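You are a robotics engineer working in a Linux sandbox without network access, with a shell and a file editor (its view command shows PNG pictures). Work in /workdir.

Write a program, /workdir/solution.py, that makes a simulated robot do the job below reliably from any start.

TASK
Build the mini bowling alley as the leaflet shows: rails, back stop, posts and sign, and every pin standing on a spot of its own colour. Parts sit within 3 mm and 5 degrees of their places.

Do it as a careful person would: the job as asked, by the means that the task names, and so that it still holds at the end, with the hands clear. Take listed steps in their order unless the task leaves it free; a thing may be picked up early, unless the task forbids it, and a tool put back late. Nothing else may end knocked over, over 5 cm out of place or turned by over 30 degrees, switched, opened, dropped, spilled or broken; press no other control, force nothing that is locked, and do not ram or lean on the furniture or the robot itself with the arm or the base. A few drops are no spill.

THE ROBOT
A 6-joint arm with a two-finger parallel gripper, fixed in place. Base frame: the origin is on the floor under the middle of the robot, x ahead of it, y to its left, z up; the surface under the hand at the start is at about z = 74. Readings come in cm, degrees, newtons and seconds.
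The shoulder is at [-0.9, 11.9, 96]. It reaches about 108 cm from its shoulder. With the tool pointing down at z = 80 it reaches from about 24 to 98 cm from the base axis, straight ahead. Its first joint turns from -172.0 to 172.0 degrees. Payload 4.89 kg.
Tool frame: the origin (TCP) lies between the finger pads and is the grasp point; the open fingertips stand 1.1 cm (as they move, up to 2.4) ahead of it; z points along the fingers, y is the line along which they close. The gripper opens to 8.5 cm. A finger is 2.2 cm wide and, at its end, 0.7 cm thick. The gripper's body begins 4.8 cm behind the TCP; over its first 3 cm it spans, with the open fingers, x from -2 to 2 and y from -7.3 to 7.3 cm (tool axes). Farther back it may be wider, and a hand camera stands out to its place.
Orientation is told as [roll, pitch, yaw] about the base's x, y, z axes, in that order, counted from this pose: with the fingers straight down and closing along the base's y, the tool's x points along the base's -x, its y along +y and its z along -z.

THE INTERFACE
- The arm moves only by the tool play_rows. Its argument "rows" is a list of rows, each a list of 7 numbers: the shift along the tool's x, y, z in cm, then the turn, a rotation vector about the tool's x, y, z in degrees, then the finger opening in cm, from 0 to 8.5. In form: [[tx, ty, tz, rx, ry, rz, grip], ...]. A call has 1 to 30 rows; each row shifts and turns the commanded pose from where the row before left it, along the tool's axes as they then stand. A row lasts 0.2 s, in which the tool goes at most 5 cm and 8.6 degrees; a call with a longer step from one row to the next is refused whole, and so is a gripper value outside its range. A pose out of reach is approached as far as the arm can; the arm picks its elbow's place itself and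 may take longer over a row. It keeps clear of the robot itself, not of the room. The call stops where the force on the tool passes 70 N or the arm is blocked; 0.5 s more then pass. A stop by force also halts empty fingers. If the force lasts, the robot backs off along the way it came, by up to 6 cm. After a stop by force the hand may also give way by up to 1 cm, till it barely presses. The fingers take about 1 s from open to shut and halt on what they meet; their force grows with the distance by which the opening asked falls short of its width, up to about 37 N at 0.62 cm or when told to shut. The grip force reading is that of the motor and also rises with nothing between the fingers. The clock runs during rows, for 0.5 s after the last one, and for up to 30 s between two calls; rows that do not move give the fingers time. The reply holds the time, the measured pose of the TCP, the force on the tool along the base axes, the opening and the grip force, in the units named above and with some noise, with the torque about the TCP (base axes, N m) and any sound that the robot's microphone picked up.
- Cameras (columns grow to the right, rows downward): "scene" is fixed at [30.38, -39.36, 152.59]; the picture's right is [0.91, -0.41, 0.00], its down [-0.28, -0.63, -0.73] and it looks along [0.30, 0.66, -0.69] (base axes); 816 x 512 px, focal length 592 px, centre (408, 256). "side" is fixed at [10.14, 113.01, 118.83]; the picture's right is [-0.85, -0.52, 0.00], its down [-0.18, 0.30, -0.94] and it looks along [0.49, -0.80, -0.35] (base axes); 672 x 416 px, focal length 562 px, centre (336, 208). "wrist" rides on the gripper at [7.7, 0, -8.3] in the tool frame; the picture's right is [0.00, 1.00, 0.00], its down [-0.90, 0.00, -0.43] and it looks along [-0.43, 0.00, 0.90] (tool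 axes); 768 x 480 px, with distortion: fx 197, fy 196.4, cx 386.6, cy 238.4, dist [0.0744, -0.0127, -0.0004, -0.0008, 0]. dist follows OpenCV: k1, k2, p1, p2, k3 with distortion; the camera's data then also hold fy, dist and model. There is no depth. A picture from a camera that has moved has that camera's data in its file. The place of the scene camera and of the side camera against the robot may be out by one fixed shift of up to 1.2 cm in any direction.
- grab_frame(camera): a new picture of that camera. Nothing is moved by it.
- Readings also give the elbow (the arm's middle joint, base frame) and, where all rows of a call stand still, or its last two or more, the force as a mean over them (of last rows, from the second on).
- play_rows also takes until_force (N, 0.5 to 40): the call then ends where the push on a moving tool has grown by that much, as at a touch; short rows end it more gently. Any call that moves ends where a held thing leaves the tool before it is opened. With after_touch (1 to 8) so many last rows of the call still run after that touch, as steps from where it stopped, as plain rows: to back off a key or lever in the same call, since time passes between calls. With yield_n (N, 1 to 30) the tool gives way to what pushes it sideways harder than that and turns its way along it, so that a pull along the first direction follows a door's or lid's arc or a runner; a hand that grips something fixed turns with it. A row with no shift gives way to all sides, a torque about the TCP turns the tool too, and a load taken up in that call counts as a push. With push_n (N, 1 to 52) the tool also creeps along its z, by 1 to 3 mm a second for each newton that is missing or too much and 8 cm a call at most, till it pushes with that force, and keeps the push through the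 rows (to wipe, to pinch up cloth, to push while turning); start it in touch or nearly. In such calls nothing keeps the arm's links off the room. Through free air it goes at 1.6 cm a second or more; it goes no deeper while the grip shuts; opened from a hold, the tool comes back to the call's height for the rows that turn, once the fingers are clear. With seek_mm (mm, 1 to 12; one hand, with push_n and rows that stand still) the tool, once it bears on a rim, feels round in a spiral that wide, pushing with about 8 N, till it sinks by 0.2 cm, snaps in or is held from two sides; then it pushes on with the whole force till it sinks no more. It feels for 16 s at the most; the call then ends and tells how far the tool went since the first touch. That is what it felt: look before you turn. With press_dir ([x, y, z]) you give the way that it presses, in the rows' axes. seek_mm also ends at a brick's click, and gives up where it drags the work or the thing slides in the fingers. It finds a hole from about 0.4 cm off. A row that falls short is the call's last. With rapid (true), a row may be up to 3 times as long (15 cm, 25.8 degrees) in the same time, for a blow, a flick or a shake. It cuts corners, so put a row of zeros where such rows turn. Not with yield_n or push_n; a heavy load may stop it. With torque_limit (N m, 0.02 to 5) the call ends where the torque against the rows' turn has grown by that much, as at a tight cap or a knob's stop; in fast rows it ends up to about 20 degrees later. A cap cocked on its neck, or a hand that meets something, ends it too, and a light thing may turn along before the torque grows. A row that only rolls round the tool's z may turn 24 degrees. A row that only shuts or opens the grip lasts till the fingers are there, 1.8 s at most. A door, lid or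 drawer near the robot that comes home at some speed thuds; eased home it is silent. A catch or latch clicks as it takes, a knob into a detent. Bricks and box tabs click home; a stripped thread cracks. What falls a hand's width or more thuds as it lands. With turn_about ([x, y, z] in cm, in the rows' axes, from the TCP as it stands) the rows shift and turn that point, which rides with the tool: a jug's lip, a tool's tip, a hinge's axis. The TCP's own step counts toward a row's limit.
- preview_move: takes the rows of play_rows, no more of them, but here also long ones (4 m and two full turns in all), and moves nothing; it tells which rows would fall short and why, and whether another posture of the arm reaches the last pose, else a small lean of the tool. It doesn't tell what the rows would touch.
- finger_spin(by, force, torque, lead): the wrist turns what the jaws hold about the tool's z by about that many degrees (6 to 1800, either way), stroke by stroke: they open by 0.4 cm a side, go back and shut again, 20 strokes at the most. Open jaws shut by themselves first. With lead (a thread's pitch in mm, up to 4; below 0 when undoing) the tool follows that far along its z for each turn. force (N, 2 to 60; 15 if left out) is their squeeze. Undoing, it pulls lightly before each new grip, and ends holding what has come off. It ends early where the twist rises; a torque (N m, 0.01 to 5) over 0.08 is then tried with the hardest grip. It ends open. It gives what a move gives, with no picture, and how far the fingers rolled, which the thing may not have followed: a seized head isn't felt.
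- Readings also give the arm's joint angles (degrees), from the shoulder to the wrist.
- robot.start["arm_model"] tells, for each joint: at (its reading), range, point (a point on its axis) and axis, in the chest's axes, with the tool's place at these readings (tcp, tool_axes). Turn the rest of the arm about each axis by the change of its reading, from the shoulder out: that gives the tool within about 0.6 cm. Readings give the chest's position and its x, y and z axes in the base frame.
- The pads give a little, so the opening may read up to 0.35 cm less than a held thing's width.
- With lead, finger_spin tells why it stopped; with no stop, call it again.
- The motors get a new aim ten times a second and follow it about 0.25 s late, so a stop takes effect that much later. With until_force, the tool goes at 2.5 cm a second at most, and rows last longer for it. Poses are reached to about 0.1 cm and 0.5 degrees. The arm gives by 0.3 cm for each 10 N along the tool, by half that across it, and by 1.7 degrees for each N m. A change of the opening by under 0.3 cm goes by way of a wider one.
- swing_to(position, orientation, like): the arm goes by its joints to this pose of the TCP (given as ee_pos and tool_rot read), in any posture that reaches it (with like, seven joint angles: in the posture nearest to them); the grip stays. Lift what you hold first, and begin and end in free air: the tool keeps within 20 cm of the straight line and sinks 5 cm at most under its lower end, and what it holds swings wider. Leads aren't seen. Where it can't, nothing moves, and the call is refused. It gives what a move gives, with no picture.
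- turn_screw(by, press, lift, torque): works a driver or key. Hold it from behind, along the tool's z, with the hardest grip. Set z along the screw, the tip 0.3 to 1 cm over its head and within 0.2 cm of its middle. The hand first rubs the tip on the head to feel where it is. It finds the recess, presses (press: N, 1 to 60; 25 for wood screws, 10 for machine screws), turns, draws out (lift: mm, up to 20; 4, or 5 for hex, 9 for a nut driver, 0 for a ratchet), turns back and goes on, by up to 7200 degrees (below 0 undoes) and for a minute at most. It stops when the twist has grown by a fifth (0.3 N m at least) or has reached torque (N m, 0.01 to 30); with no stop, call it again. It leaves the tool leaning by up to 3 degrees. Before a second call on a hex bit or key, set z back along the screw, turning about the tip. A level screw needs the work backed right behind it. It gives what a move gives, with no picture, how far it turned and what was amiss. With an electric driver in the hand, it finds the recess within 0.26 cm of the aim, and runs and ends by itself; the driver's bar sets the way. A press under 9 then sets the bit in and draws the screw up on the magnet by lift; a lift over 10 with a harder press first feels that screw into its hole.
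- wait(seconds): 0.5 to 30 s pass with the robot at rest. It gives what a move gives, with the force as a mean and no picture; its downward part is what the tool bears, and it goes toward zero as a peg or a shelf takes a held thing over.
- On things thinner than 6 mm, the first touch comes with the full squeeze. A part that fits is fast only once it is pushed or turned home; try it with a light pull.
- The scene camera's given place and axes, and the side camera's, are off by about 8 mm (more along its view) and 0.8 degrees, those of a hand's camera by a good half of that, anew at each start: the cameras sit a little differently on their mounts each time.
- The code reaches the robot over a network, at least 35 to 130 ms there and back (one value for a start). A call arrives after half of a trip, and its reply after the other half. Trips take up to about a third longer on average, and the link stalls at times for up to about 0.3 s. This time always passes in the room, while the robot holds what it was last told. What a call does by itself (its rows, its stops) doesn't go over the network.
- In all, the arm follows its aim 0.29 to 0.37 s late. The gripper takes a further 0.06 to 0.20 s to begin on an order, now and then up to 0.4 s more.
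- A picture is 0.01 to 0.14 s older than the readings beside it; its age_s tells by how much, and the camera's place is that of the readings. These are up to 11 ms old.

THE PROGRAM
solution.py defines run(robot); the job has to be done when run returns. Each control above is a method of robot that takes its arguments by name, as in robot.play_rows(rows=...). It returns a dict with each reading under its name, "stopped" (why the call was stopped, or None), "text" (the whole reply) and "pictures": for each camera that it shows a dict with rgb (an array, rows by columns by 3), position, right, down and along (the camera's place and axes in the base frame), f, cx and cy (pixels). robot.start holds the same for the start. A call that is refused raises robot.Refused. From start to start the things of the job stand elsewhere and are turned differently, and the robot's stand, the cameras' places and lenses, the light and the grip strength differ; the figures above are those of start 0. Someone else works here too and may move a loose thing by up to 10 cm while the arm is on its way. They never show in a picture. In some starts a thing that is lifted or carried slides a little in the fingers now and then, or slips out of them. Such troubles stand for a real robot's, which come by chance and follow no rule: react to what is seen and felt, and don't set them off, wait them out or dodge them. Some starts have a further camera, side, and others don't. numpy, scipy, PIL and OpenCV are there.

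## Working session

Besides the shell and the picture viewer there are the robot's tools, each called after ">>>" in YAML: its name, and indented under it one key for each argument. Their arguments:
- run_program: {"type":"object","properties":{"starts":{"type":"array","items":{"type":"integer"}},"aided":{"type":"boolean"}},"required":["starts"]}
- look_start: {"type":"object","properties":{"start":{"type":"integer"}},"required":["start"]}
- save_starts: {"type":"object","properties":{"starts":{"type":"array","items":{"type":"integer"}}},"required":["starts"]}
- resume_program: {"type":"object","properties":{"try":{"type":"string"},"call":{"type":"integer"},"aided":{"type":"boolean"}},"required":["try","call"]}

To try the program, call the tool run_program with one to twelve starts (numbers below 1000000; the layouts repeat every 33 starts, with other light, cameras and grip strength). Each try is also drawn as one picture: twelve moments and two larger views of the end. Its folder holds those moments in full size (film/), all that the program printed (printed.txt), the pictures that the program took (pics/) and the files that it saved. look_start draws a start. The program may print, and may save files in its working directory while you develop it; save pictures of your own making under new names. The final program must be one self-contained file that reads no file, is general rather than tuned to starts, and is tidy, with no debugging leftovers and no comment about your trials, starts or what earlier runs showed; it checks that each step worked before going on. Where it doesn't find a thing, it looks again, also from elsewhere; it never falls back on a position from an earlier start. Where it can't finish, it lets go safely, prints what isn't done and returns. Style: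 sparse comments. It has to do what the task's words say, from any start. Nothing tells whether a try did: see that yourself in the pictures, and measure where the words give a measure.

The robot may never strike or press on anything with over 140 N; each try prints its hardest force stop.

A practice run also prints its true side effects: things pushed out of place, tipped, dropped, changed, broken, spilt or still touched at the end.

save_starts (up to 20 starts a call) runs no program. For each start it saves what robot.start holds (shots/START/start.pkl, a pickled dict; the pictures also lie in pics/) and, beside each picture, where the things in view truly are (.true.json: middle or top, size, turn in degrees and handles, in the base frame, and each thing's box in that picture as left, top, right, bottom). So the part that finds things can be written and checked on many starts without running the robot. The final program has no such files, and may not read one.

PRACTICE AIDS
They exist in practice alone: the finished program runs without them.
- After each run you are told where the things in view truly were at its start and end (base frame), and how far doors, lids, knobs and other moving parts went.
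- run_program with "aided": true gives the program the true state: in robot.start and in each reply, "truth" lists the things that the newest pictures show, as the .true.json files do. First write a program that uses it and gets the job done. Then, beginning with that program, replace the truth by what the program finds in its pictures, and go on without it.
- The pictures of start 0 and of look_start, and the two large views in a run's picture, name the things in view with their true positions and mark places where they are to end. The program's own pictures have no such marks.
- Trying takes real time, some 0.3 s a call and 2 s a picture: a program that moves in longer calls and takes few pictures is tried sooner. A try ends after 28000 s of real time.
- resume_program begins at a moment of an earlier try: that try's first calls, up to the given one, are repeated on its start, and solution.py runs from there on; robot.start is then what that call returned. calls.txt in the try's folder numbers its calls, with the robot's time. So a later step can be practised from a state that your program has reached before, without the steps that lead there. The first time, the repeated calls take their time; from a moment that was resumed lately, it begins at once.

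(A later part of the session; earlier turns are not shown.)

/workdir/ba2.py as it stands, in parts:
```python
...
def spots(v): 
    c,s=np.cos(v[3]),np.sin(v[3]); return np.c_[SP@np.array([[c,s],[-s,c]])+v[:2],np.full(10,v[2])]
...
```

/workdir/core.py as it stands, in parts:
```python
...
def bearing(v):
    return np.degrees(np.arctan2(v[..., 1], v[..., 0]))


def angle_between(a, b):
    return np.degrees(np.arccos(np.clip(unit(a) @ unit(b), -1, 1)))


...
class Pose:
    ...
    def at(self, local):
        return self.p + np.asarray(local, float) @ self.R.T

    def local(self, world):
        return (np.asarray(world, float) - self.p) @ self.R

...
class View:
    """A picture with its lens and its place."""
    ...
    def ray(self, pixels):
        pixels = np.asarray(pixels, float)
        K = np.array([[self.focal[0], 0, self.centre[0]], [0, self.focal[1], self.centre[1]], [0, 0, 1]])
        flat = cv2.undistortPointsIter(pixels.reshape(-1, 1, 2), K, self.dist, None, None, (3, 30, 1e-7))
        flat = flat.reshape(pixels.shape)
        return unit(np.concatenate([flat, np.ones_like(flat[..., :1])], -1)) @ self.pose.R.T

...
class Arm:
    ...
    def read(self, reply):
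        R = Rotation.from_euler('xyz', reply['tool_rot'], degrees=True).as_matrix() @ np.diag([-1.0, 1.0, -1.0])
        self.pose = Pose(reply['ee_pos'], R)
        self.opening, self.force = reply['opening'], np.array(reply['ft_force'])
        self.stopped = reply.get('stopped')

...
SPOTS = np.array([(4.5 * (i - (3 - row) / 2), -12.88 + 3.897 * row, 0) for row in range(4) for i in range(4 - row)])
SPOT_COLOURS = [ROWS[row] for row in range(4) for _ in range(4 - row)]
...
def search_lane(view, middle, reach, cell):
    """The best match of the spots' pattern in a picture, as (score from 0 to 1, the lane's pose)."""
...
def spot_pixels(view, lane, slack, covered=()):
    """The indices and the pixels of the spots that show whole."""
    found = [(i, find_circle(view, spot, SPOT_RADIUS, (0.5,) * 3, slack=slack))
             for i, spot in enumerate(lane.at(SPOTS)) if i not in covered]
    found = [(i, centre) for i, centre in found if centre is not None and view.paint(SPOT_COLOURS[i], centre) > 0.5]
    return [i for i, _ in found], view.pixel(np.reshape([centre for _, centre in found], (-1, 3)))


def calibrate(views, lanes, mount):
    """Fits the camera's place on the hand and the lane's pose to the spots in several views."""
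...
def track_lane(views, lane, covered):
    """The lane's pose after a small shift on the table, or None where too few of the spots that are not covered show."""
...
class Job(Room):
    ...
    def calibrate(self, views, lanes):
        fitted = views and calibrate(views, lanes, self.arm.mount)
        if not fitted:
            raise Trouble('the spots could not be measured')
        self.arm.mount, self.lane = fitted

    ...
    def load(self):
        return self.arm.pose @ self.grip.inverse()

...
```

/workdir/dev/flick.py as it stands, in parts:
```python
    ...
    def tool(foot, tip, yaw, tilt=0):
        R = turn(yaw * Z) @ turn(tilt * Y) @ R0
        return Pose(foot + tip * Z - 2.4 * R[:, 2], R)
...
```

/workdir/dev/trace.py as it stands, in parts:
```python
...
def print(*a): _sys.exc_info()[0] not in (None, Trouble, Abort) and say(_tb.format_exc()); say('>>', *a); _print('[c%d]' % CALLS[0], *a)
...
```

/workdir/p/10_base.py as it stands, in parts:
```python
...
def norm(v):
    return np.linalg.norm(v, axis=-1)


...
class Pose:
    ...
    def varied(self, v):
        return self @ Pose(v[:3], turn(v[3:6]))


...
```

View /workdir/runs/064_start405/film.png

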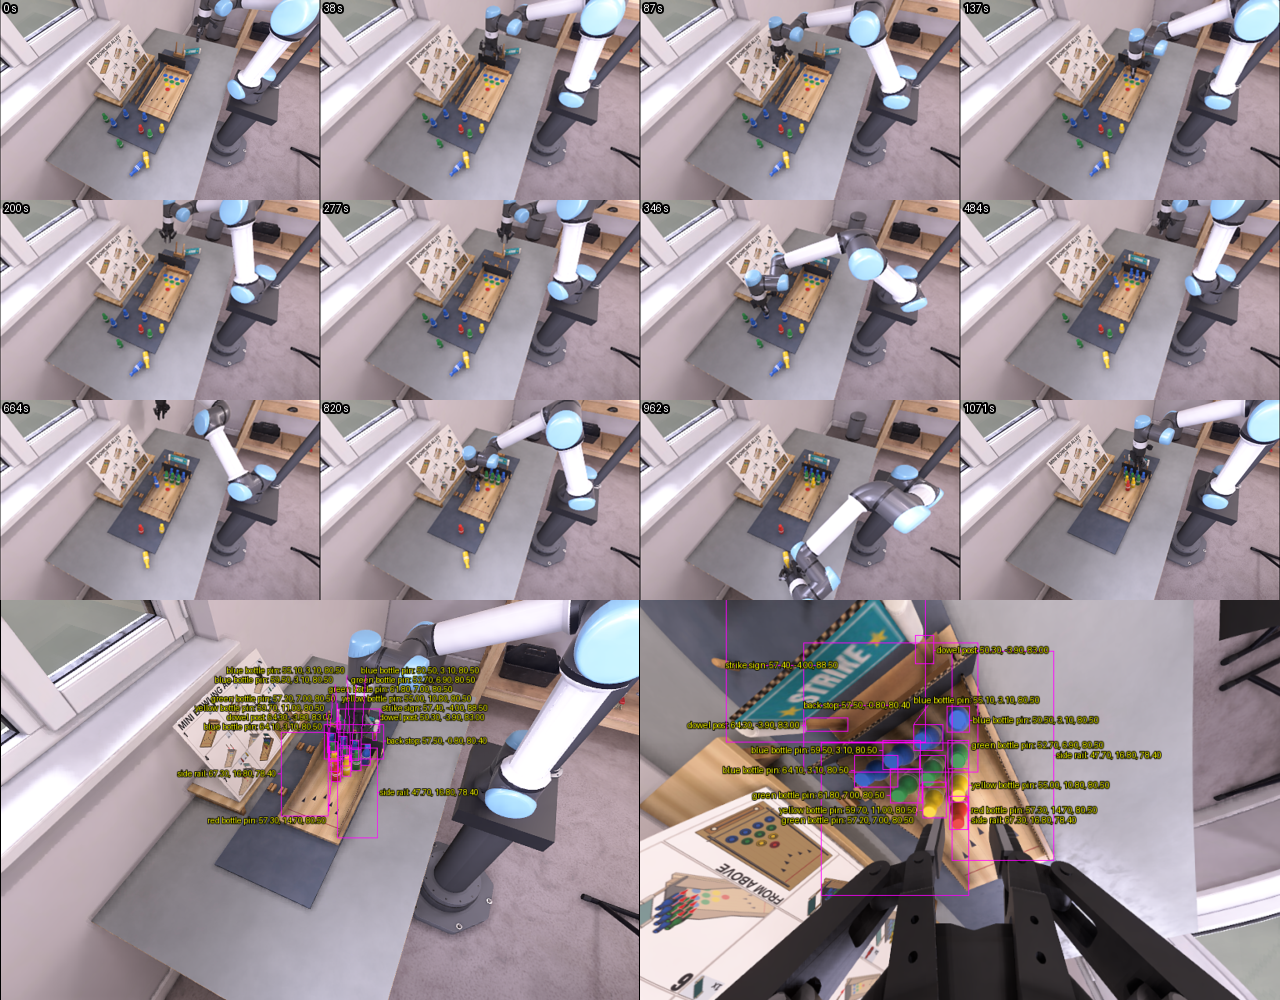

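```bash
cd /workdir; sed -n 1,200p p/30_lane.py; cat res046.txt res047.txt res048.txt res049.txt | python ev.py | cut -c1-50
```

```text
# ---------------------------------------------------------------- the lane

SPOTS = np.array([(4.5 * (i - (3 - row) / 2), -12.88 + 3.897 * row, 0) for row in range(4) for i in range(4 - row)])
SPOT_COLOURS = [ROWS[row] for row in range(4) for _ in range(4 - row)]
SPOT_RADIUS = 1.65
LANE_RISE = 2.3
GROOVE_X, GROOVE_MIDDLE, GROOVE_DEPTH = 9.8, 0.73, 0.9
HOLE_X, HOLE_Y, HOLE_DEPTH = 7.0, -20.0, 3.0
SLOT_Y = -16.75
LANE_BOXES = (((-11, -22, -2), (11, 22, 0)), ((-9, -21.3, 0), (9, -18.7, HOLE_DEPTH)))
SLEEVE_DEPTH = 4.05
MAT_SPAN = -11.8, 21.0, 43.0


def search_lane(view, middle, reach, cell):
    """The best match of the spots' pattern in a picture, as (score from 0 to 1, the lane's pose)."""
    steps = np.arange(-reach, reach, cell)
    points = grid(middle[0] + steps, middle[1] + steps, [middle[2]])[:, :, 0]
    chroma, clear = view.sample(view.chroma, points), view.sample(view.clear, points)
    inner = disc(1.2 / cell)
    outer = disc(2.7 / cell)
    gap = disc(2.0 / cell)
    outer -= np.pad(gap, (len(outer) - len(gap)) // 2)
    maps = {}
    for colour in ROWS:
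        within, around = (cv2.filter2D(paint(chroma, colour) * clear, -1, mask / mask.sum()) for mask in (inner, outer))
        maps[colour] = np.maximum(within - 1.5 * around, 0)
    hub, best = SPOTS.mean(0), (0.0, None)
    for angle in np.arange(0, 360, 8 * cell):
        R = turn(angle * Z)
        score = sum(shifted(maps[colour], R @ (spot - hub) / cell) for spot, colour in zip(SPOTS, SPOT_COLOURS))
        if score.max() / len(SPOTS) > best[0]:
            best = score.max() / len(SPOTS), Pose(points[peak(score)] - R @ hub, R)
    return best


def spot_pixels(view, lane, slack, covered=()):
    """The indices and the pixels of the spots that show whole."""
    found = [(i, find_circle(view, spot, SPOT_RADIUS, (0.5,) * 3, slack=slack))
             for i, spot in enumerate(lane.at(SPOTS)) if i not in covered]
    found = [(i, centre) for i, centre in found if centre is not None and view.paint(SPOT_COLOURS[i], centre) > 0.5]
    return [i for i, _ in found], view.pixel(np.reshape([centre for _, centre in found], (-1, 3)))


def calibrate(views, lanes, mount):
    """Fits the camera's place on the hand and the lane's pose to the spots in several views."""
    lane = lanes[0]
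    for slack in (0.35, 0.1):
        seen = [spot_pixels(view, guess, slack) for view, guess in zip(views, lanes)]

        def misses(v):
            spots = lane.varied(np.r_[v[6:9], 0, 0, v[9]]).at(SPOTS)
            for view in views:
                view.pose = view.tool @ mount.varied(v[:6])
            return np.concatenate([(view.pixel(spots[which]) - pixels).ravel()
                                   for view, (which, pixels) in zip(views, seen)] + [0.1 * v[:6]])

        fit = least_squares(misses, np.zeros(10), loss='soft_l1', f_scale=0.3)
        error = np.sqrt(np.mean(misses(fit.x) ** 2))
        mount, lane = mount.varied(fit.x[:6]), lane.varied(np.r_[fit.x[6:9], 0, 0, fit.x[9]])
        lanes = [lane] * len(views)
    good = sum(len(which) >= 6 for which, _ in seen) >= 4 and error < 0.6
    return (mount, lane) if good else None


def track_lane(views, lane, covered):
    """The lane's pose after a small shift on the table, or None where too few of the spots that are not covered show."""
    for _ in range(2):
        seen = [(view, *spot_pixels(view, lane, 0.1, covered)) for view in views]
        if len({i for _, which, _ in seen for i in which}) < 4:
            return None

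        def misses(v):
            spots = lane.varied([v[0], v[1], 0, 0, 0, v[2]]).at(SPOTS)
            return np.concatenate([(view.pixel(spots[which]) - pixels).ravel() for view, which, pixels in seen])

        v = least_squares(misses, np.zeros(3), loss='soft_l1', f_scale=0.3).x
        lane = lane.varied([v[0], v[1], 0, 0, 0, v[2]])
    return lane
178 lane 37.73 -57.54 -44.8 n 16 WORST 0.23 ra0.11
180 lane 57.40 16.00 0.0 n 16 WORST 0.19 ra0.02 ra
182 lane 57.40 20.75 0.3 n 16 WORST 0.19 ra0.02 ra
185 lane 62.40 16.01 -0.0 n 16 WORST 0.20 ra0.11 r
189 lane 57.15 25.90 -0.0 n 16 WORST 0.19 ra0.05 r
190 lane 67.39 21.01 -0.1 n 16 WORST 0.25 ra0.09 r
196 lane 57.40 16.00 0.0 n 16 WORST 0.22 ra0.02 ra
176 lane 44.64 -50.30 -45.8 n 16 WORST 0.21 ra0.05
179 lane 67.40 -13.99 -0.0 n 16 WORST 0.20 ra0.11 
1008 lane 62.44 -18.75 -1.0 n 16 WORST 0.18 ra0.04
2001 lane 62.45 26.00 -0.7 n 16 WORST 0.18 ra0.08 
3026 lane 44.80 -50.50 -45.0 n 16 WORST 0.14 ra0.0
```

```bash
cd /workdir && ls runs/064_start405 runs/064_start405/pics | head -20; ls runs/064_start405/pics | wc -l; tail -5 runs/064_start405/calls.txt; cat runs/064_start405/pics/$(ls runs/064_start405/pics | grep json | tail -1); echo; grep -n "def picture" -A28 p/20_arm.py; grep -n "def follow_lane" -A32 p/60_room.py
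```

```text
runs/064_start405:
calls.txt
film
film.png
pics
printed.txt
solution.py

runs/064_start405/pics:
000_scene.json
000_scene.png
000_side.json
000_side.png
000_wrist.json
000_wrist.png
002_wrist.json
002_wrist.png
005_wrist.json
005_wrist.png
007_wrist.json
554
727 1066.6 s grab_frame
728 1068.5 s play_rows
729 1068.5 s grab_frame
730 1069.8 s play_rows
731 1070.8 s play_rows
{"position": [49.5, 3.33, 104.28], "right": [-0.8653, 0.5012, -0.0036], "down": [0.4507, 0.7813, 0.4317], "along": [0.2192, 0.372, -0.902], "f": 197.0, "cx": 386.6, "cy": 238.4, "fy": 196.4, "dist": [0.0744, -0.0127, -0.0004, -0.0008, 0], "model": "radial", "age_s": 0.041}
147:    def picture(self):
148-        view = View(self.robot.grab_frame(camera='wrist')['pictures']['wrist'])
149-        view.tool, view.pose = self.pose, self.pose @ self.mount
150-        half, tip = self.opening / 2, fingertip(self.opening)
151-        for side in (-1, 1):
152-            finger = [(x, side * (half + y), z) for x in (-1.4, 1.4) for y in (-0.3, 1.4) for z in (tip + 0.3, -2)]
153-            links = [(1.6, side * (half + y), z) for y in (-0.5, 3.6) for z in (tip - 3.6, tip - 5)]
154-            links += [(x, side * y, -6) for x in (-1, 2.4) for y in (0.5, 8)]
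155-            palm = [(x, side * y, z) for x, z in ((-1, -4.6), (2.2, -4.6), (3, -9)) for y in (0, 8)]
156-            for corners in (finger, links, palm):
157-                outline = cv2.convexHull(view.pixel(self.pose.at(corners)).astype(np.int32))
158-                cv2.fillConvexPoly(view.clear, outline, 0)
159-        return view
125:    def follow_lane(self, views):
126-        """Takes up any shift of the board, which lies loose, with all that is built on it."""
127-        hub = self.lane.at(SPOTS.mean(0))
128-        covered = [i for i, spot in enumerate(self.lane.at(SPOTS)) if any(norm(thing.pose.p - spot) < 2 for thing in self.things)]
129-        views = sorted((view for view in views if norm(view.pose.p - hub) < 42), key=lambda view: norm(view.pose.p - hub))
130-        lane = track_lane(views, self.lane, covered)
131-        for view in views[:2]:
132-            if not lane and len(covered) < 5:
133-                score, guess = search_lane(view, hub, 22, 0.3)
134-                lane = score > 0.3 and track_lane(views, guess, covered)
135-        noise = 1 + len(covered) / 4
136-        if lane and (norm(lane.at(SPOTS) - self.lane.at(SPOTS)).max() > 0.08 * noise
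137-                     or angle_between(lane.x, self.lane.x) > 0.3 * noise):
138-            for thing in self.things:
139-                if thing.place:
140-                    thing.pose = lane @ self.lane.inverse() @ thing.pose
141-            self.lane = lane
142-        return bool(lane)
```

```bash
cd /workdir && head -12 runs/058_start347/trace.txt | cut -c1-200; grep -h "errors" runs/05[2-9]_*/printed.txt | cut -c1-250 | head -30; cat dev/trace.py | head -70
```

```text
[84 c61 p30] stock bl bl bl blL gr gr gr ye ye re ra ra ba si po po
[84 c61 p30] lane [57.39 20.97 76.3 ] 0.05
[93 c65 p32] panel rail True [14.49  0.01 -1.06] yaw 90.0 e[ 0.08 -0.01  0.09] t0.2/0 dyaw 0.1
[93 c65 p32] take rail [14.49  0.01 -1.06] tilt 0/0 s -5.0 open 2.0 e[ 0.08 -0.01  0.09] t0.2/0 dyaw 0.1
[102 c72 p34] load rail d [ 0.  0. -0.] [ 0.  0. -0.] at [-9.73  0.83  3.47] e[-0.05 -0.    0.01] t0.3/0 dyaw -0.1
[104 c75 p34] lower short 0.50 F [0.4 1.8 0.8] stopped in r
[105 c76 p35] load rail d [-0.04 -0.   -0.08] [-0.    0.53 -0.  ] at [-9.84  0.59 -0.52] e[-0.06  0.    0.03] t1.0/1 dyaw 0.1
[116 c77 p35] seek [-0.32  0.1  -0.52] stopped in row 5: it sank and bears again, or is held from two sides; the commanded pose is now the measured one
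[117 c78 p36] lane moved [-0.26 -0.06  0.  ] 0.10
[117 c78 p36] load rail d [-0.04  0.   -0.04] [-0.    0.53 -0.  ] at [-9.84  0.84 -0.97] e[-0.07 -0.06 -0.02] t1.1/1 dyaw 0.4
[124 c85 p38] panel rail True [-9.71  0.77 -0.91] yaw 90.0 e[ 0.12 -0.04  0.04] t0.0/0 dyaw 0.2
[131 c91 p41] panel rail True [18.94  0.04 -1.1 ] yaw 89.9 e[0.07 0.   0.05] t0.1/0 dyaw 0.0
[c423] errors r0.13 r0.06 b0.07 p0.05 p0.06 s0.03 b0.06 b0.08 b0.10 b0.14 g0.11 g0.11 g0.14 y0.15 y0.10 r0.12
[c439] errors r0.18 r0.17 b0.08 p0.02 p0.03 s0.07 b0.06 b0.06 b0.04 b0.06 g0.02 g0.12 g0.22 y0.07 y0.11 r0.02
[c583] errors r0.16 r0.15 b0.14 p0.09 p0.09 s0.14 b0.16 b0.18 b0.10 b0.06 g0.19 g0.14 g0.24 y0.13 y0.12 r0.05
[c392] errors r0.11 r0.24 b0.12 p0.08 p0.04 s0.08 b0.07 b0.07 b0.07 b0.08 g0.11 g0.06 g0.05 y0.12 y0.11 r0.09
[c408] errors r0.20 r0.14 b0.08 p0.12 p0.08 s0.06 b0.16 b0.17 b0.12 b0.11 g0.05 g0.09 g0.09 y0.10 y0.05 r0.07
[c407] errors r0.07 r0.09 b0.06 p0.12 p0.04 s0.04 b0.09 b0.12 b0.03 b0.03 g0.14 g0.11 g0.13 y0.08 y0.08 r0.03
[c420] errors r0.06 r0.03 b0.08 p0.07 p0.06 s0.05 b0.15 b0.07 b0.07 b0.10 g0.14 g0.05 g0.11 y0.15 y0.07 r0.15
[c433] errors r0.03 r0.10 b0.12 p0.05 p0.04 s0.05 b0.10 b0.11 b0.07 b0.07 g0.04 g0.20 g0.12 y0.10 y0.06 r0.13
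[c411] errors r0.08 r0.05 b0.10 p0.07 p0.05 s0.08 b0.09 b0.17 b0.16 b0.07 g0.12 g0.08 g0.16 y0.06 y0.08 r0.09
[c551] errors r0.12 r0.11 b0.08 p0.08 p0.08 s0.09 b0.11 b0.14 b0.18 b0.08 g0.11 g0.09 g0.14 y0.10 y0.12 r0.12
[c596] errors r0.20 r0.20 b0.11 p0.04 p0.05 s0.09 b0.22 b0.08 b0.07 b0.09 g0.11 g0.16 g0.09 y0.10 y0.11 r0.05
[c540] errors r0.07 r0.19 b0.16/2 p0.09 p0.10 s0.08 b0.24 b0.08 b0.18 b0.09 g0.21 g0.17 g0.11 y0.16 y0.17 r0.08
[c485] errors r0.10 r0.09 b0.08 p0.04 p0.03 s0.04 b0.11 b0.12 b0.11 b0.06 g0.03 g0.22 g0.14 y0.11 y0.06 r0.11
[c557] errors r0.10 r0.09 b0.08 p0.03 p0.03 s0.12 b0.17 b0.07 b0.11 b0.12 g0.21 g0.11 g0.12 y0.12 y0.11 r0.12
[c568] errors r0.13 r0.05 b0.09 p0.05 p0.08 s0.05 b0.14 b0.13 b0.06 b0.05 g0.17 g0.09 g0.06 y0.06 y0.13 r0.09
[c446] errors r0.20 r0.08 b0.13 p0.03 p0.01 s0.08 b0.10 b0.11 b0.25 b0.18 g0.13 g0.02 g0.12 y0.03 y0.12 r0.10
[c412] errors r0.11 r0.09 b0.04 p0.07 p0.08 s0.05 b0.05 b0.14 b0.17 b0.10 g0.07 g0.06 g0.10 y0.10 y0.06 r0.10
[c396] errors r0.09 r0.10 b0.07 p0.08 p0.08 s0.13 b0.05 b0.04 b0.12 b0.12 g0.21 g0.05 g0.05 y0.23 y0.04 r0.12
[c495] errors r0.03 r0.08 b0.18 p0.02 p0.03 s0.02 b0.09 b0.09 b0.12 b0.12 g0.12 g0.20 g0.08 y0.10 y0.03 r0.13
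[c456] errors r0.19/2 r0.12/2 b0.13 p0.09 p0.03 s0.02 b0.05 b0.07 b0.14 b0.09 g0.13 g0.10 g0.13 y0.13 y0.14 r0.11
[c528] errors r0.11 r0.11 b0.09 p0.05 p0.04 s0.08 b0.13 b0.13 b0.14 b0.12 g0.20 g0.20 g0.09 y0.19 y0.08 r0.04
[c391] errors r0.09 r0.08 b0.04 p0.02 p0.01 s0.02 b0.18 b0.12 b0.12 b0.05 g0.00 g0.01 g0.11 y0.05 y0.11 r0.09
[c413] errors r0.21 r0.15 b0.07 p0.08 p0.16 s0.10 b0.10 b0.14 b0.07 b0.11 g0.09 g0.15 g0.06 y0.12 y0.03 r0.09
[c442] errors r0.11 r0.10 b0.06 p0.05 p0.13 s0.05 b0.09 b0.09 b0.09 b0.09 g0.11 g0.12 g0.11 y0.23 y0.20 r0.19
import sys as _sys, functools as _ft, traceback as _tb
T0 = _time.time(); CALLS = [0]; NOW = [0]; TRUTH = [None]; JOB = []
_print = print
def say(*a):
    with open('trace.txt', 'a') as f: _print('[%d c%d p%d]' % (_time.time() - T0, CALLS[0], len(LOG)), *a, file=f)
def print(*a): _sys.exc_info()[0] not in (None, Trouble, Abort) and say(_tb.format_exc()); say('>>', *a); _print('[c%d]' % CALLS[0], *a)
def verdict(j, robot):
    T = {}
    for cam in ('scene', 'wrist'):
        for t in robot.grab_frame(camera=cam).get('truth') or []: T[t['name'], tuple(t['centre'])] = t
    if not T: return
    out = []
    for p in [p for st in STAGES for p in st]:
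        key = {'post': 'post', 'rail': 'rail', 'back stop': 'back', 'sign': 'sign'}.get(p.kind.name, p.kind.name.split()[0])
        mid = p.pose.at({'post': 6.7, 'rail': 3.0, 'back': 4.1, 'sign': 2.75}.get(key, 4.2) * Z)
        c = [(norm(j.lane.local(t['centre']) - mid), t['tilt']) for t in T.values() if key in t['name']]
        out.append('%s%.2f%s' % (key[0], min(c)[0], '/%d' % min(c)[1] if min(c)[1] > 1 else '') if c else key[0] + '?')
    print('errors', ' '.join(out))
class Abort(BaseException): pass
LIMIT = [1300, 10]
class _Count:
    def __init__(s, r): s.r = r; s.start = r.start; s.Refused = r.Refused
    def __getattr__(s, n):
        f = getattr(s.r, n)
        def g(**k):
            if CALLS[0] > LIMIT[0]: raise Abort('call limit')
            CALLS[0] += 1; rep = f(**k); TRUTH[0] = rep.get('truth') or TRUTH[0]; return rep
        return g
def true_of(kind, pose):
    if not TRUTH[0]: return ''
    mid = pose.at(kind.length / 2 * Z) if isinstance(kind, Rod) else pose.at(kind.top_line[:, 1].max() / 2 * Z)
    key = {'post': 'post', 'rail': 'rail', 'back stop': 'back', 'sign': 'sign'}.get(kind.name, kind.name.split()[0])
    c = [t for t in TRUTH[0] if key in t['name']]
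    if not c: return 'not in truth'
    t = min(c, key=lambda t: norm(mid - t['centre']))
    yaw = '' if isinstance(kind, Rod) else ' dyaw %.1f' % ((bearing(pose.x) - t['yaw'] + 90) % 180 - 90)
    return 'e%s t%.1f/%s%s' % ((mid - t['centre']) @ JOB[0].lane.R, angle_between(pose.z, Z), t['tilt'], yaw)
def _wrap(cls, name, after=None, before=None):
    f = getattr(cls, name)
    @_ft.wraps(f)
    def g(self, *a, **k):
        old = TAG[0]; TAG[0] = name
        pre = before(self, *a, **k) if before else None
        try: r = f(self, *a, **k)
        finally: TAG[0] = old
        if after: after(self, r, pre, *a, **k)
        return r
    setattr(cls, name, g)
def _loc(j, p): return j.lane.local(p)
def _gr(j): return j.grip
def _note(**k): LOG[-1].update(k)
def _P(p): return (p.p, p.R)
def _load(j, r, g0):
    d = g0 @ j.grip.inverse()
    _note(kind=j.held.kind.name, pose=_P(j.arm.pose @ g0.inverse()), pivot=g0.at(PAD), first=j.first_sight[0].index, first_pose=_P(j.first_sight[1]))
    say('load', j.held.kind.name, 'None' if g0 is j.grip else 'd %s %s' % (d.p, rotvec_of(d.R)), 'at', _loc(j, r.p), true_of(j.held.kind, r))
_wrap(Job, 'look_at_load', _load, _gr)
_wrap(Job, 'look_at_panel', lambda j, r, pre, t: say('panel', t.kind.name, r, _loc(j, t.pose.p), 'yaw %.1f' % (bearing(t.pose.x) - bearing(j.lane.x)), true_of(t.kind, t.pose)))
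_locate = Panel.locate
def _ploc(k, views, pose): LOG[views[-1].index].update(kind=k.name, pose=_P(pose), views=[v.index for v in views]); return _locate(k, views, pose)
Panel.locate = _ploc
_wrap(Job, 'take', None, lambda j, t, way, back, gauge, lift, **k: (_note(kind=t.kind.name, pose=_P(t.pose)) if isinstance(t.kind, Rod) else 0, say("take", t.kind.name, _loc(j, t.pose.p), 'tilt %.0f/%.0f' % (angle_between(way.z, -t.pose.z), angle_between(way.z, -Z)), 's %.1f' % t.pose.local(way.p)[0], 'open %.1f' % j.arm.grip, true_of(t.kind, t.pose))))
_wrap(Job, 'lower', lambda j, r, pre, *a, **k: say('lower short %.2f' % r, 'F', j.arm.force @ j.lane.R, (j.arm.stopped or '')[:12]))
_wrap(Arm, 'feel_for_gap', lambda a, r, p0, *x: say('seek', (a.pose.p - p0.p) @ JOB[0].lane.R, a.stopped), lambda a, *x: a.pose)
_wrap(Job, 'take_stock', lambda j, r, pre, v, **k: say('stock', ' '.join(t.kind.name[:2] + ('' if t.upright else 'L') + ('*' if t.place else '') for t in j.things)))
_wrap(Job, 'look_at_pins', lambda j, r, pre, v: say('pins', ' '.join('%s%s%s(%.2f,%.2f)' % (t.kind.name[0], '' if t.upright else 'L', '*' if t.place else '', *(_loc(j, t.pose.p) - (t.place.pose.p if t.place else 0))[:2]) for t in j.things if t.kind in PINS.values())))
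_wrap(Room, 'follow_lane', lambda j, r, l0, v: l0 is not j.lane and say('lane moved', l0.local(j.lane.p), '%.2f' % (bearing(j.lane.x) - bearing(l0.x))), lambda j, v: j.lane)
_wrap(Job, 'look_at_post', lambda j, r, pre, t: say('post', true_of(t.kind, t.pose)))
_wrap(Job, 'sweep'); _wrap(Job, 'take_rod'); _wrap(Job, 'set_pin'); _wrap(Job, 'find_lane', lambda j, r, pre: say('lane', j.lane.p, '%.2f' % bearing(j.lane.x)))
def _lg(j):
```

```bash
cd /workdir && for f in runs/05[2-9]_*/trace.txt; do grep -m1 "] lane \[" $f | cut -d']' -f2-; done; cat > t101.py <<'E'
import sys,re,io,numpy as np,contextlib
src=open('ev.py').read().replace("        out.append(","        A.setdefault(tuple(np.round(min(tt,key=lambda t:np.linalg.norm(q-t)),2)),[]).append(q-min(tt,key=lambda t:np.linalg.norm(q-t)))\n        out.append(")
A={}
with contextlib.redirect_stdout(io.StringIO()): exec(src)
np.set_printoptions(precision=3,suppress=True)
for k,v in sorted(A.items(),key=lambda kv:kv[0][1]): v=np.array(v)[:,:2]; print(np.array(k),len(v),v.mean(0),v.std(0))
E
cat res046.txt res047.txt res048.txt res049.txt res063.txt res064.txt | python t101.py; tail -22 runs/058_start347/trace.txt | cut -c1-260
```

```text
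 lane [57.4  25.97 76.31] 0.03
 lane [ 44.8  -50.5   76.31] -44.99
 lane [67.4  21.01 76.29] 0.02
 lane [ 44.81 -50.5   76.33] -44.97
 lane [ 37.75 -57.58  76.34] -45.01
 lane [67.38 21.   76.32] 0.06
 lane [57.39 20.97 76.28] 0.03
 lane [57.4  15.97 76.33] 0.04
 lane [57.58 37.73 76.32] 45.03
 lane [57.39 21.   76.38] 0.03
 lane [57.41 25.99 76.33] -0.03
 lane [57.39 25.98 76.37] -0.00
 lane [57.4  15.98 76.33] 0.02
 lane [ 57.38 -24.02  76.32] 0.01
 lane [57.39 21.   76.31] 0.00
 lane [ 67.38 -14.02  76.3 ] 0.05
 lane [57.4  15.96 76.33] 0.05
 lane [57.38 16.   76.34] 0.04
 lane [57.39 20.97 76.3 ] 0.05
 lane [ 62.4  -18.99  76.32] 0.03
 lane [57.38 15.97 76.33] 0.01
 lane [62.41 15.98 76.3 ] -0.02
 lane [62.4  25.97 76.31] -0.01
 lane [62.39 15.99 76.34] 0.05
[ -7.   -20.    83.03] 18 [ 0.002 -0.004] [0.024 0.019]
[  7.   -20.    83.03] 18 [-0.003 -0.001] [0.025 0.022]
[  0.  -20.   88.5] 18 [-0.003 -0.011] [0.049 0.046]
[  0.   -16.75  80.4 ] 18 [-0.025 -0.02 ] [0.079 0.07 ]
[ -6.75 -12.88  80.5 ] 18 [ 0.   -0.06] [0.063 0.063]
[ -2.25 -12.88  80.5 ] 18 [ 0.004 -0.072] [0.075 0.066]
[  6.75 -12.88  80.5 ] 18 [-0.004 -0.046] [0.082 0.088]
[  2.25 -12.88  80.5 ] 18 [ 0.01  -0.074] [0.103 0.07 ]
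[ 4.5  -8.98 80.5 ] 18 [ 0.    -0.065] [0.092 0.084]
[ 0.   -8.98 80.5 ] 18 [-0.028 -0.054] [0.107 0.077]
[-4.5  -8.98 80.5 ] 18 [-0.005 -0.084] [0.079 0.079]
[ 2.25 -5.09 80.5 ] 18 [-0.001 -0.089] [0.064 0.101]
[-2.25 -5.09 80.5 ] 18 [-0.018 -0.046] [0.064 0.085]
[ 0.   -1.19 80.5 ] 18 [-0.005 -0.078] [0.071 0.114]
[-9.8   0.78 78.4 ] 18 [0.014 0.04 ] [0.02  0.063]
[ 9.8   0.78 78.4 ] 18 [-0.014  0.018] [0.023 0.05 ]
[487 c414 p144] load green pin None at [ 4.56 -8.71  9.91] e[-0.08  0.   -0.04] t0.2/0
[490 c417 p144] lower short -0.03 F [-0.2  0.3  0.7] stopped in r
[495 c422 p146] take yellow pin [-0.32 36.12 -1.4 ] tilt 0/0 s 0.0 open 3.6 e[0.02 0.03 0.05] t0.0/0
[502 c429 p148] load yellow pin d [-0.  0.  0.] [ 0. -0. -0.] at [-2.36 -5.19 10.  ] e[ 0.08 -0.   -0.05] t0.2/1
[505 c432 p148] lower short -0.01 F [ 1.4 -0.3  0.8] stopped in r
[507 c434 p148] lower short -0.01 F [ 1.1 -0.2  0.2] stopped in r
[510 c436 p148] lower short -0.02 F [0.7 0.5 0.5] stopped in r
[514 c441 p150] take yellow pin [-9.39 38.23 -1.4 ] tilt 0/0 s 0.0 open 3.6 e[0.04 0.01 0.05] t0.0/0
[522 c448 p152] load yellow pin d [0. 0. 0.] [ 0. -0.  0.] at [ 2.31 -4.96  9.91] e[ 0.06  0.04 -0.04] t0.1/1
[526 c451 p152] lower short 0.00 F [-0.  -0.2  0.4] stopped in r
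[530 c456 p154] take red pin [ 4.91 27.2  -1.4 ] tilt 0/0 s 0.0 open 3.6 e[-0.03  0.02  0.05] t0.0/0
[536 c463 p156] load red pin d [0. 0. 0.] [ 0. -0.  0.] at [-0.01 -1.19 10.3 ] e[0.02 0.02 0.05] t0.0/0
[541 c466 p156] lower short 0.01 F [0.  0.2 1. ] stopped in r
[548 c473 p159] panel rail True [ 9.91  0.74 -0.87] yaw 90.0 e[ 0.04 -0.02  0.08] t0.0/0 dyaw 0.1
[552 c477 p161] panel rail True [-9.69  0.72 -0.94] yaw 90.0 e[0.14 0.01 0.01] t0.1/0 dyaw 0.2
[556 c481 p163] panel back stop True [ -0.1  -17.02  -0.  ] yaw 0.2 e[-0.01 -0.11 -0.01] t0.3/0 dyaw 0.3
[559 c485 p165] panel sign True [ -0.04 -19.94   9.44] yaw 0.8 e[-0.04  0.07 -0.01] t0.2/0 dyaw 0.9
[567 c493 p169] pins b*(0.05,-0.03) b*(0.06,0.01) b*(-0.13,0.00) g*(0.03,-0.15) g*(-0.06,0.07) g*(-0.13,-0.13) y*(-0.16,0.04) y*(-0.07,-0.03) r*(0.01,-0.10) b*(-0.09,-0.10)
[567 c493 p169] let_go
[568 c495 p169] >> The bowling alley is built.
[569 c495 p169] >> errors r0.03 r0.08 b0.18 p0.02 p0.03 s0.02 b0.09 b0.09 b0.12 b0.12 g0.12 g0.20 g0.08 y0.10 y0.03 r0.13
[569 c495 p169] end
```

```bash
cd /workdir && cat > spots.py <<'E'
"""where the spots are over a try, from its saved pictures alone: python spots.py RUN"""
import sys,json,glob
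from core import *
np.set_printoptions(suppress=True,precision=2,linewidth=220)
def rd(f):
    d=json.load(open(f)); d['rgb']=cv2.imread(f[:-4]+'png')[...,::-1]; v=View(d); v.tool=v.pose; v.n=int(f.split('/')[-1].split('_')[0])
    v.clear[300:,250:520]=0; return v
def history(run):
    fs=sorted(glob.glob(f'runs/{run}/pics/*_wrist.json'),key=lambda f:int(f.split('/')[-1].split('_')[0]))
    first=[rd(f) for f in fs[1:7]]
    found=[search_lane(v,np.r_[v.pose.p[:2],76.3],30,0.25) for v in first]
    V=[v for v,f in zip(first,found) if f[0]>.42]; L=[f[1] for f in found if f[0]>.42]
    mount,lane=calibrate(V,L,Pose())
    sw=[rd(f) for f in fs[7:31]]
    for v in V+sw: v.pose=v.tool@mount
    mount,lane=calibrate(V+sw,[lane]*len(V+sw),mount)
    print(run,'start lane',lane.p,'%.2f'%bearing(lane.x))
    l0=lane; out=[]
    for f in fs[31:]:
        d=json.load(open(f)); hub=lane.at(SPOTS.mean(0))
        if norm(d['position']-hub)>36 or angle_between(d['position']-hub,Z)>45: continue
        v=rd(f); v.pose=v.tool@mount
        sc,g=search_lane(v,hub,22,0.3)
        t=track_lane([v],lane,[]) or (sc>.3 and track_lane([v],g,[]))
        if t and len(spot_pixels(v,t,0.1)[0])>=8: lane=t
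        which,px=spot_pixels(v,lane,0.1)
        if which:
            r=v.ray(px); P=v.pose.p+r*((l0.p[2]-v.pose.p[2])/r[:,2])[:,None]
            out.append((v.n,which,P))
    return l0,out
if __name__=='__main__':
    l0,out=history(sys.argv[1])
    for n,which,P in out[-int(sys.argv[2]):]: print(n,which,(l0.local(P)-SPOTS[which]).mean(0)[:2])
E
(python spots.py 064_start405 45 > a0.txt 2>&1 &) ; python spots.py 064_start411 22; sleep 20; cat a0.txt
```

```text
064_start411 start lane [57.32 16.03 76.29] 0.02
233 [0, 1, 2, 3, 4, 5, 6, 7, 8, 9] [-0.   -0.01]
243 [0, 1, 2, 3, 4, 5, 6, 7, 8, 9] [0.01 0.  ]
250 [1, 2, 3, 4, 5, 6, 7, 8, 9] [0.02 0.  ]
260 [1, 2, 3, 4, 5, 6, 7, 8, 9] [0.02 0.02]
266 [2, 3, 4, 5, 6, 7, 8, 9] [0.03 0.02]
276 [2, 3, 4, 5, 6, 7, 8, 9] [0.03 0.02]
282 [3, 4, 5, 6, 7, 8, 9] [0.03 0.01]
292 [3, 4, 5, 6, 7, 8, 9] [0.02 0.01]
299 [3, 5, 6, 7, 8, 9] [0.02 0.  ]
308 [3, 5, 6, 7, 8, 9] [-0.01  0.02]
315 [3, 6, 7, 8, 9] [ 0.   -0.01]
325 [3, 6, 7, 8, 9] [-0.02  0.02]
333 [3, 7, 8, 9] [-0.01  0.  ]
352 [9] [0.01 0.02]
369 [7] [-0.04  0.01]
377 [7, 8, 9] [-0.01  0.03]
379 [7, 8, 9] [0.   0.01]
393 [7, 8, 9] [0.   0.04]
399 [8, 9] [0.01 0.01]
408 [8, 9] [0.01 0.01]
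417 [9] [0.   0.02]
426 [9] [-0.02 -0.01]
064_start405 start lane [57.36 15.94 76.26] 0.07
504 [3, 7, 8, 9] [-0.05 -0.  ]
506 [3, 7, 8, 9] [-0.08 -0.01]
512 [3, 7, 8, 9] [-0.06 -0.03]
514 [7, 8, 9] [-0.08  0.03]
559 [3, 7, 8, 9] [-0.07  0.03]
561 [7, 8, 9] [-0.07  0.05]
563 [7, 8, 9] [-0.07  0.03]
565 [7] [-0.02  0.04]
568 [3, 7, 8, 9] [-0.09  0.02]
570 [3, 7, 8, 9] [-0.08  0.01]
588 [7, 8, 9] [-0.09 -0.  ]
590 [7, 8, 9] [-0.04  0.01]
592 [7, 8, 9] [-0.09  0.06]
594 [3, 8] [-0.05 -0.02]
605 [7, 8, 9] [-0.07 -0.  ]
607 [7, 8, 9] [-0.1   0.02]
609 [7, 8, 9] [-0.08  0.03]
611 [3, 8] [-0.05 -0.01]
613 [7, 8, 9] [-0.07 -0.02]
621 [7, 8, 9] [-0.1   0.01]
623 [7, 8, 9] [-0.09  0.03]
625 [7, 8, 9] [-0.08  0.  ]
627 [3] [-0.03 -0.02]
639 [7, 8, 9] [-0.08 -0.  ]
641 [7, 8, 9] [-0.12 -0.01]
643 [7, 8, 9] [-0.1   0.01]
645 [3, 7, 8, 9] [-0.08  0.03]
672 [7, 8, 9] [-0.1   0.05]
681 [7, 8, 9] [-0.1   0.03]
683 [7, 8, 9] [-0.11  0.02]
687 [9] [-0.13  0.  ]
696 [7, 8, 9] [-0.08  0.04]
702 [8, 9] [-0.08  0.05]
714 [8] [-0.13  0.01]
722 [9] [-0.13  0.01]
724 [9] [-0.1   0.04]
726 [9] [-0.09  0.03]
728 [9] [-0.11  0.  ]
730 [9] [-0.11  0.02]
734 [9] [-0.09  0.02]
737 [8, 9] [-0.12  0.02]
744 [9] [-0.12  0.02]
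753 [9] [-0.09  0.01]
777 [3] [-0.16  0.28]
784 [0] [-0.05  0.13]
```

```bash
cd /workdir && cat > t102.py <<'E'
from off import *
import re
rows=[]
for r in sorted(glob.glob('runs/05[2-9]_*')):
    d=pickle.load(open(r+'/log.pkl','rb')); lane=Pose(*d['lane'])
    tr=next((e['truth'] for e in d['views'][::-1] if e['truth'] and len(e['truth'])==16),None)
    po=np.array([t['centre'] for t in tr if 'post' in t['name']]); 
    line=[l for l in open(r+'/trace.txt') if '] pins ' in l][-1]
    meas=[(c,float(x),float(y)) for c,x,y in re.findall(r'(\w)\*\(([-\d.]+),([-\d.]+)\)',line)]
    pins=np.array([lane.local(t['centre']) for t in tr if 'pin' in t['name']])
    off=np.array([p[:2]-SPOTS[np.argmin(norm((SPOTS-p)[:,:2])),:2] for p in pins])
    m=np.array([x[1:] for x in meas])
    rows.append(np.r_[lane.local(po).mean(0)[:2]-[0,-20],off.mean(0),off.std(0),m.mean(0),m.std(0)])
    print(r[5:],'posts',rows[-1][:2],'true',off.mean(0),off.std(0),'meas',m.mean(0),m.std(0), 'max %.2f'%norm(m).max())
rows=np.array(rows); np.set_printoptions(precision=3); print(np.median(rows,0)); print(rows.std(0))
E
python t102.py; grep -n "class Pin" -A75 p/40_parts.py
```

```text
163:class Pin(Rod):
164-    RINGS = np.array([2.55, 3.05, 3.45, 3.8, 4.3])
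165-
166-    def fit_top(self, views, pose):
167-        """The pose of a standing pin, told by its flat top, and how well the views agree on it."""
168-        top = pose.at((self.length - 0.03) * Z)
169-        found = [(view, find_circle(view, top, 0.885, (0.5, 0.35, 0.25, 0.25), least=0.6))
170-                 for view in views if angle_between(view.pose.p - top, Z) < 60]
171-        shifts = np.array([centre - top for view, centre in found if centre is not None and norm(centre - top) < 0.9
172-                           and strength(view.sample(view.chroma, centre), self.colour) > 0.12])
173-        if len(shifts) == 0:
174-            return pose, 0.0
175-        misses = norm(shifts - np.median(shifts, 0))
176-        if np.sum(misses < 0.15) < max(min(len(views), 2), len(shifts) / 2):
177-            return pose, 0.0
178-        return pose.moved(shifts[misses < 0.15].mean(0)), 1 - np.minimum(misses, 0.3).mean()
179-
180-    def locate_held(self, view, pose, pivot, first):
181-        """The pose in the fingers, told by the two white rings, or None. Small turns are left to a later look."""
182-        pitches, scores = np.arange(-100, 100, 0.5), []
183-        for pitch in pitches:
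184-            guess = nudge(pose, pivot, np.r_[0, 0, 0, pitch * Y])
185-            around = heading(bearing(guess.local(view.pose.p)) + np.arange(-40, 41, 10))
186-            colours = view.sample(view.rgb, guess.at(self.radius * around + self.RINGS[:, None, None] * Z))
187-            white = np.log(colours.min(-1) + 8).mean(1)
188-            scores.append(white[1::2].min() - white[::2].mean() - np.ptp(white[::2]) / 3)
189-        scores = np.array(scores)
190-        if scores[np.abs(pitches) < 7].max() > max(0.08, 0.6 * scores.max()):
191-            return pose
192-        pose = nudge(pose, pivot, np.r_[0, 0, 0, pitches[np.argmax(scores)] * Y])
193-        cover = self.cover(view, pose)
194-        return pose if scores.max() > 0.2 and (cover is None or cover > 0.6) else None
195-
196-
197-class Post(Rod):
198-    def contour(self, view, pose, span):
199-        """Like `edges`, but by any change of tone, which also shows against other wood."""
200-        eye, ends = pose.local(view.pose.p), np.outer([0, self.length], Z)
201-        across = unit(np.cross(Z, eye))
202-        axis, sides = np.outer(np.repeat(np.linspace(1, self.length - 1, 8), 2), Z), np.tile([across, -across], (8, 1))
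203-        out = unit(np.cross(ends - eye, across))
204-        out *= np.sign(out[:, 2:]) * [[-1], [1]]
205-        points = np.r_[axis + self.radius * sides, np.repeat(ends + 0.35 * unit(out * [1, 1, 0]), 2, 0)]
206-        runs = np.repeat([1.5 * Z, 0.4 * across], [16, 4], 0)
207-        return tone_edges(view, pose, points, runs, np.r_[sides, np.repeat(out, 2, 0)], span)
208-
209-    def fit_fallen(self, views, pose):
210-        """The pose near this one that best matches the outline, and how well that, the ends and the colour confirm it."""
211-        def fit(guess):
212-            return fit_edges(self.contour, views, guess, (1, 1, 1, 8, 8, 1e-3), self.length / 2 * Z, (0.8, 0.5, 0.3, 0.3))
213-
214-        views = nearest_views(views, pose.at(self.length / 2 * Z), 10)
215-        sights = unit(pose.local(np.reshape([view.pose.p for view in views], (-1, 3)))[:, :2])
216-        if len(views) < 3 or np.abs(sights @ sights.T).min() > 0.96:
217-            return pose, 0.0
218-        pose, support = fit(pose)
219-        if support > 0.55:
220-            pose, support = max((fit(pose @ Pose(shift * Z)) for shift in (0, -1, 1, -2.2, 2.2)), key=lambda found: found[1])
221-        _, normals, offsets, clean = map(np.concatenate, zip(*(self.contour(view, pose, 0.3) for view in views)))
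222-        ends = (clean & (np.abs(offsets) < 0.13))[np.abs(normals[:, 2]) > 0.01]
223-        covers = [cover for cover in (self.cover(view, pose) for view in views) if cover is not None]
224-        return pose, support * np.mean(covers or 0) * (0.6 + 0.4 * ends.sum() / max(len(ends), 1))
225-
226-
227-Grip = namedtuple('Grip', 'liking entry tool gauge opening across rise', defaults=[False, 0 * Z])
228-
229-
230-class Panel:
231-    """A cardboard part. Its frame lies in the middle of its lower edge, with x along it and z up."""
232-    FLUTE, GAUGE = 0.765, 0.48
233-
234-    def __init__(self, name, top_line, ends, crests, travel, push, slack, holds, slots=(), thickness=0.3):
235-        self.name, self.top_line, self.holds, self.thickness = name, np.array(top_line, float), holds, thickness
236-        self.half, self.height = self.top_line[-1, 0], self.top_line[0, 1]
237-        self.ends, self.travel, self.push, self.slack = np.array(ends), travel, push, slack
238-        self.crests = np.interp(np.arange(max(crests) + 1), list(crests), list(crests.values()))Traceback (most recent call last):
  File "/workdir/t102.py", line 5, in <module>
    d=pickle.load(open(r+'/log.pkl','rb')); lane=Pose(*d['lane'])
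                  ~~~~^^^^^^^^^^^^^^^^^^^
FileNotFoundError: [Errno 2] No such file or directory: 'runs/052_start200/log.pkl'
```

```bash
cd /workdir && cat > ev3.py <<'E'
"""errors against the lane as its spots show it in the try's pictures: python ev3.py RUNNO < resNNN.txt"""
from spots import *
import re
from multiprocessing import Pool
def one(line):
    name,rest=line.split(':',1)
    T=[(m[0].strip(),np.array([float(x) for x in m[1].split(',')])) for m in re.findall(r'([a-z ]+?) \[([^\]]+)\]',rest)]
    l0,out=history(f'{sys.argv[1]}_start{name}')
    out=[o for o in out if len(o[1])>=2]
    full=[i for i,o in enumerate(out) if len(o[1])>=9]
    use=out[full[-1]-2:]
    po=np.array([p for n,p in T if n=='post']); po=po[np.argsort(l0.local(po)[:,0])]
    L=lambda v:l0.varied([v[0],v[1],0,0,0,v[2]])
    res=lambda v:np.concatenate([(L(v).local(P)-SPOTS[w])[:,:2].ravel() for _,w,P in use])
    v=least_squares(res,np.zeros(3),loss='soft_l1',f_scale=0.03).x; lane=L(v)
    drift=(lane.local(out[-1][2])-SPOTS[out[-1][1]]).mean(0)[:2]
    tg={'rail':[(-9.8,.78,78.4),(9.8,.78,78.4)],'back':[(0,-16.75,80.4)],'post':[(-7,-20,83.03),(7,-20,83.03)],'sign':[(0,-20,88.5)]}
    E=[(n,min(norm(np.r_[lane.local(p)[:2],p[2]]-t) for t in tg.get(n) or [np.r_[s[:2],80.5] for s,c in zip(SPOTS,SPOT_COLOURS) if c==n])) for n,p in T]
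    return f"{name} lane {lane.p[:2]} {bearing(lane.x):.1f} last view off {drift} n {len(E)} WORST {max(e for _,e in E):.2f} "+' '.join(f'{n[:2]}{e:.2f}' for n,e in E)
with Pool(3) as P: print('\n'.join(P.map(one,[l for l in sys.stdin if '[' in l])))
E
python ev3.py 064 < res064.txt; python ev3.py 063 < res063.txt; sed -i "s/for r in sorted(glob.glob('runs\/05\[2-9\]_\*')):/for r in sorted(f[:-8] for f in glob.glob('runs\/0[4-6]*\/log.pkl')):/" t102.py; ls runs/0[4-6]*/log.pkl | wc -l; df -h . | tail -1
```

```text
064_start411 start lane [57.32 16.03 76.29] 0.02
064_start405 start lane [57.36 15.94 76.26] 0.07
064_start408 start lane [57.43 21.02 76.3 ] 0.03
405 lane [57.27 15.96] 0.1 last view off [-0.04  0.  ] n 16 WORST 0.25 ra0.25 ra0.24 ba0.19 po0.13 po0.16 si0.09 re0.07 ye0.21 ye0.07 gr0.09 gr0.02 gr0.11 bl0.05 bl0.05 bl0.06 bl0.06
408 lane [57.45 21.02] 0.0 last view off [-0.01 -0.  ] n 16 WORST 0.24 ra0.11 ra0.05 ba0.06 po0.06 po0.06 si0.06 re0.24 ye0.17 ye0.10 gr0.20 gr0.24 gr0.06 bl0.04 bl0.17 bl0.17 bl0.04
411 lane [57.33 16.04] 0.1 last view off [-0.  0.] n 16 WORST 0.30 ra0.12 ra0.10 ba0.05 po0.07 po0.06 si0.06 re0.26 ye0.15 ye0.26 gr0.07 gr0.30 gr0.09 bl0.12 bl0.19 bl0.07 bl0.21
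063_start401 start lane [ 44.77 -50.46  76.29] -45.01
063_start400 start lane [57.64 37.65 76.26] 44.99
063_start402 start lane [57.38 20.94 76.28] 0.05
400 lane [57.54 37.52] 45.1 last view off [-0.    0.02] n 16 WORST 0.23 ra0.19 ra0.09 ba0.15 po0.15 po0.17 si0.22 re0.22 ye0.08 ye0.17 gr0.23 gr0.11 gr0.14 bl0.09 bl0.17 bl0.18 bl0.15
401 lane [ 44.59 -50.3 ] -45.0 last view off [ 0.04 -0.04] n 16 WORST 0.21 ra0.12 ra0.03 ba0.07 po0.10 po0.15 si0.07 re0.07 ye0.13 ye0.21 gr0.05 gr0.06 gr0.09 bl0.06 bl0.08 bl0.12 bl0.12
402 lane [57.11 20.89] -0.4 last view off [0.02 0.  ] n 16 WORST 0.15 ra0.06 ra0.11 ba0.10 po0.09 po0.08 si0.05 re0.10 ye0.03 ye0.12 gr0.07 gr0.04 gr0.08 bl0.15 bl0.09 bl0.04 bl0.05
9
/dev/vda        252G  7.1G   75G   9% /
```

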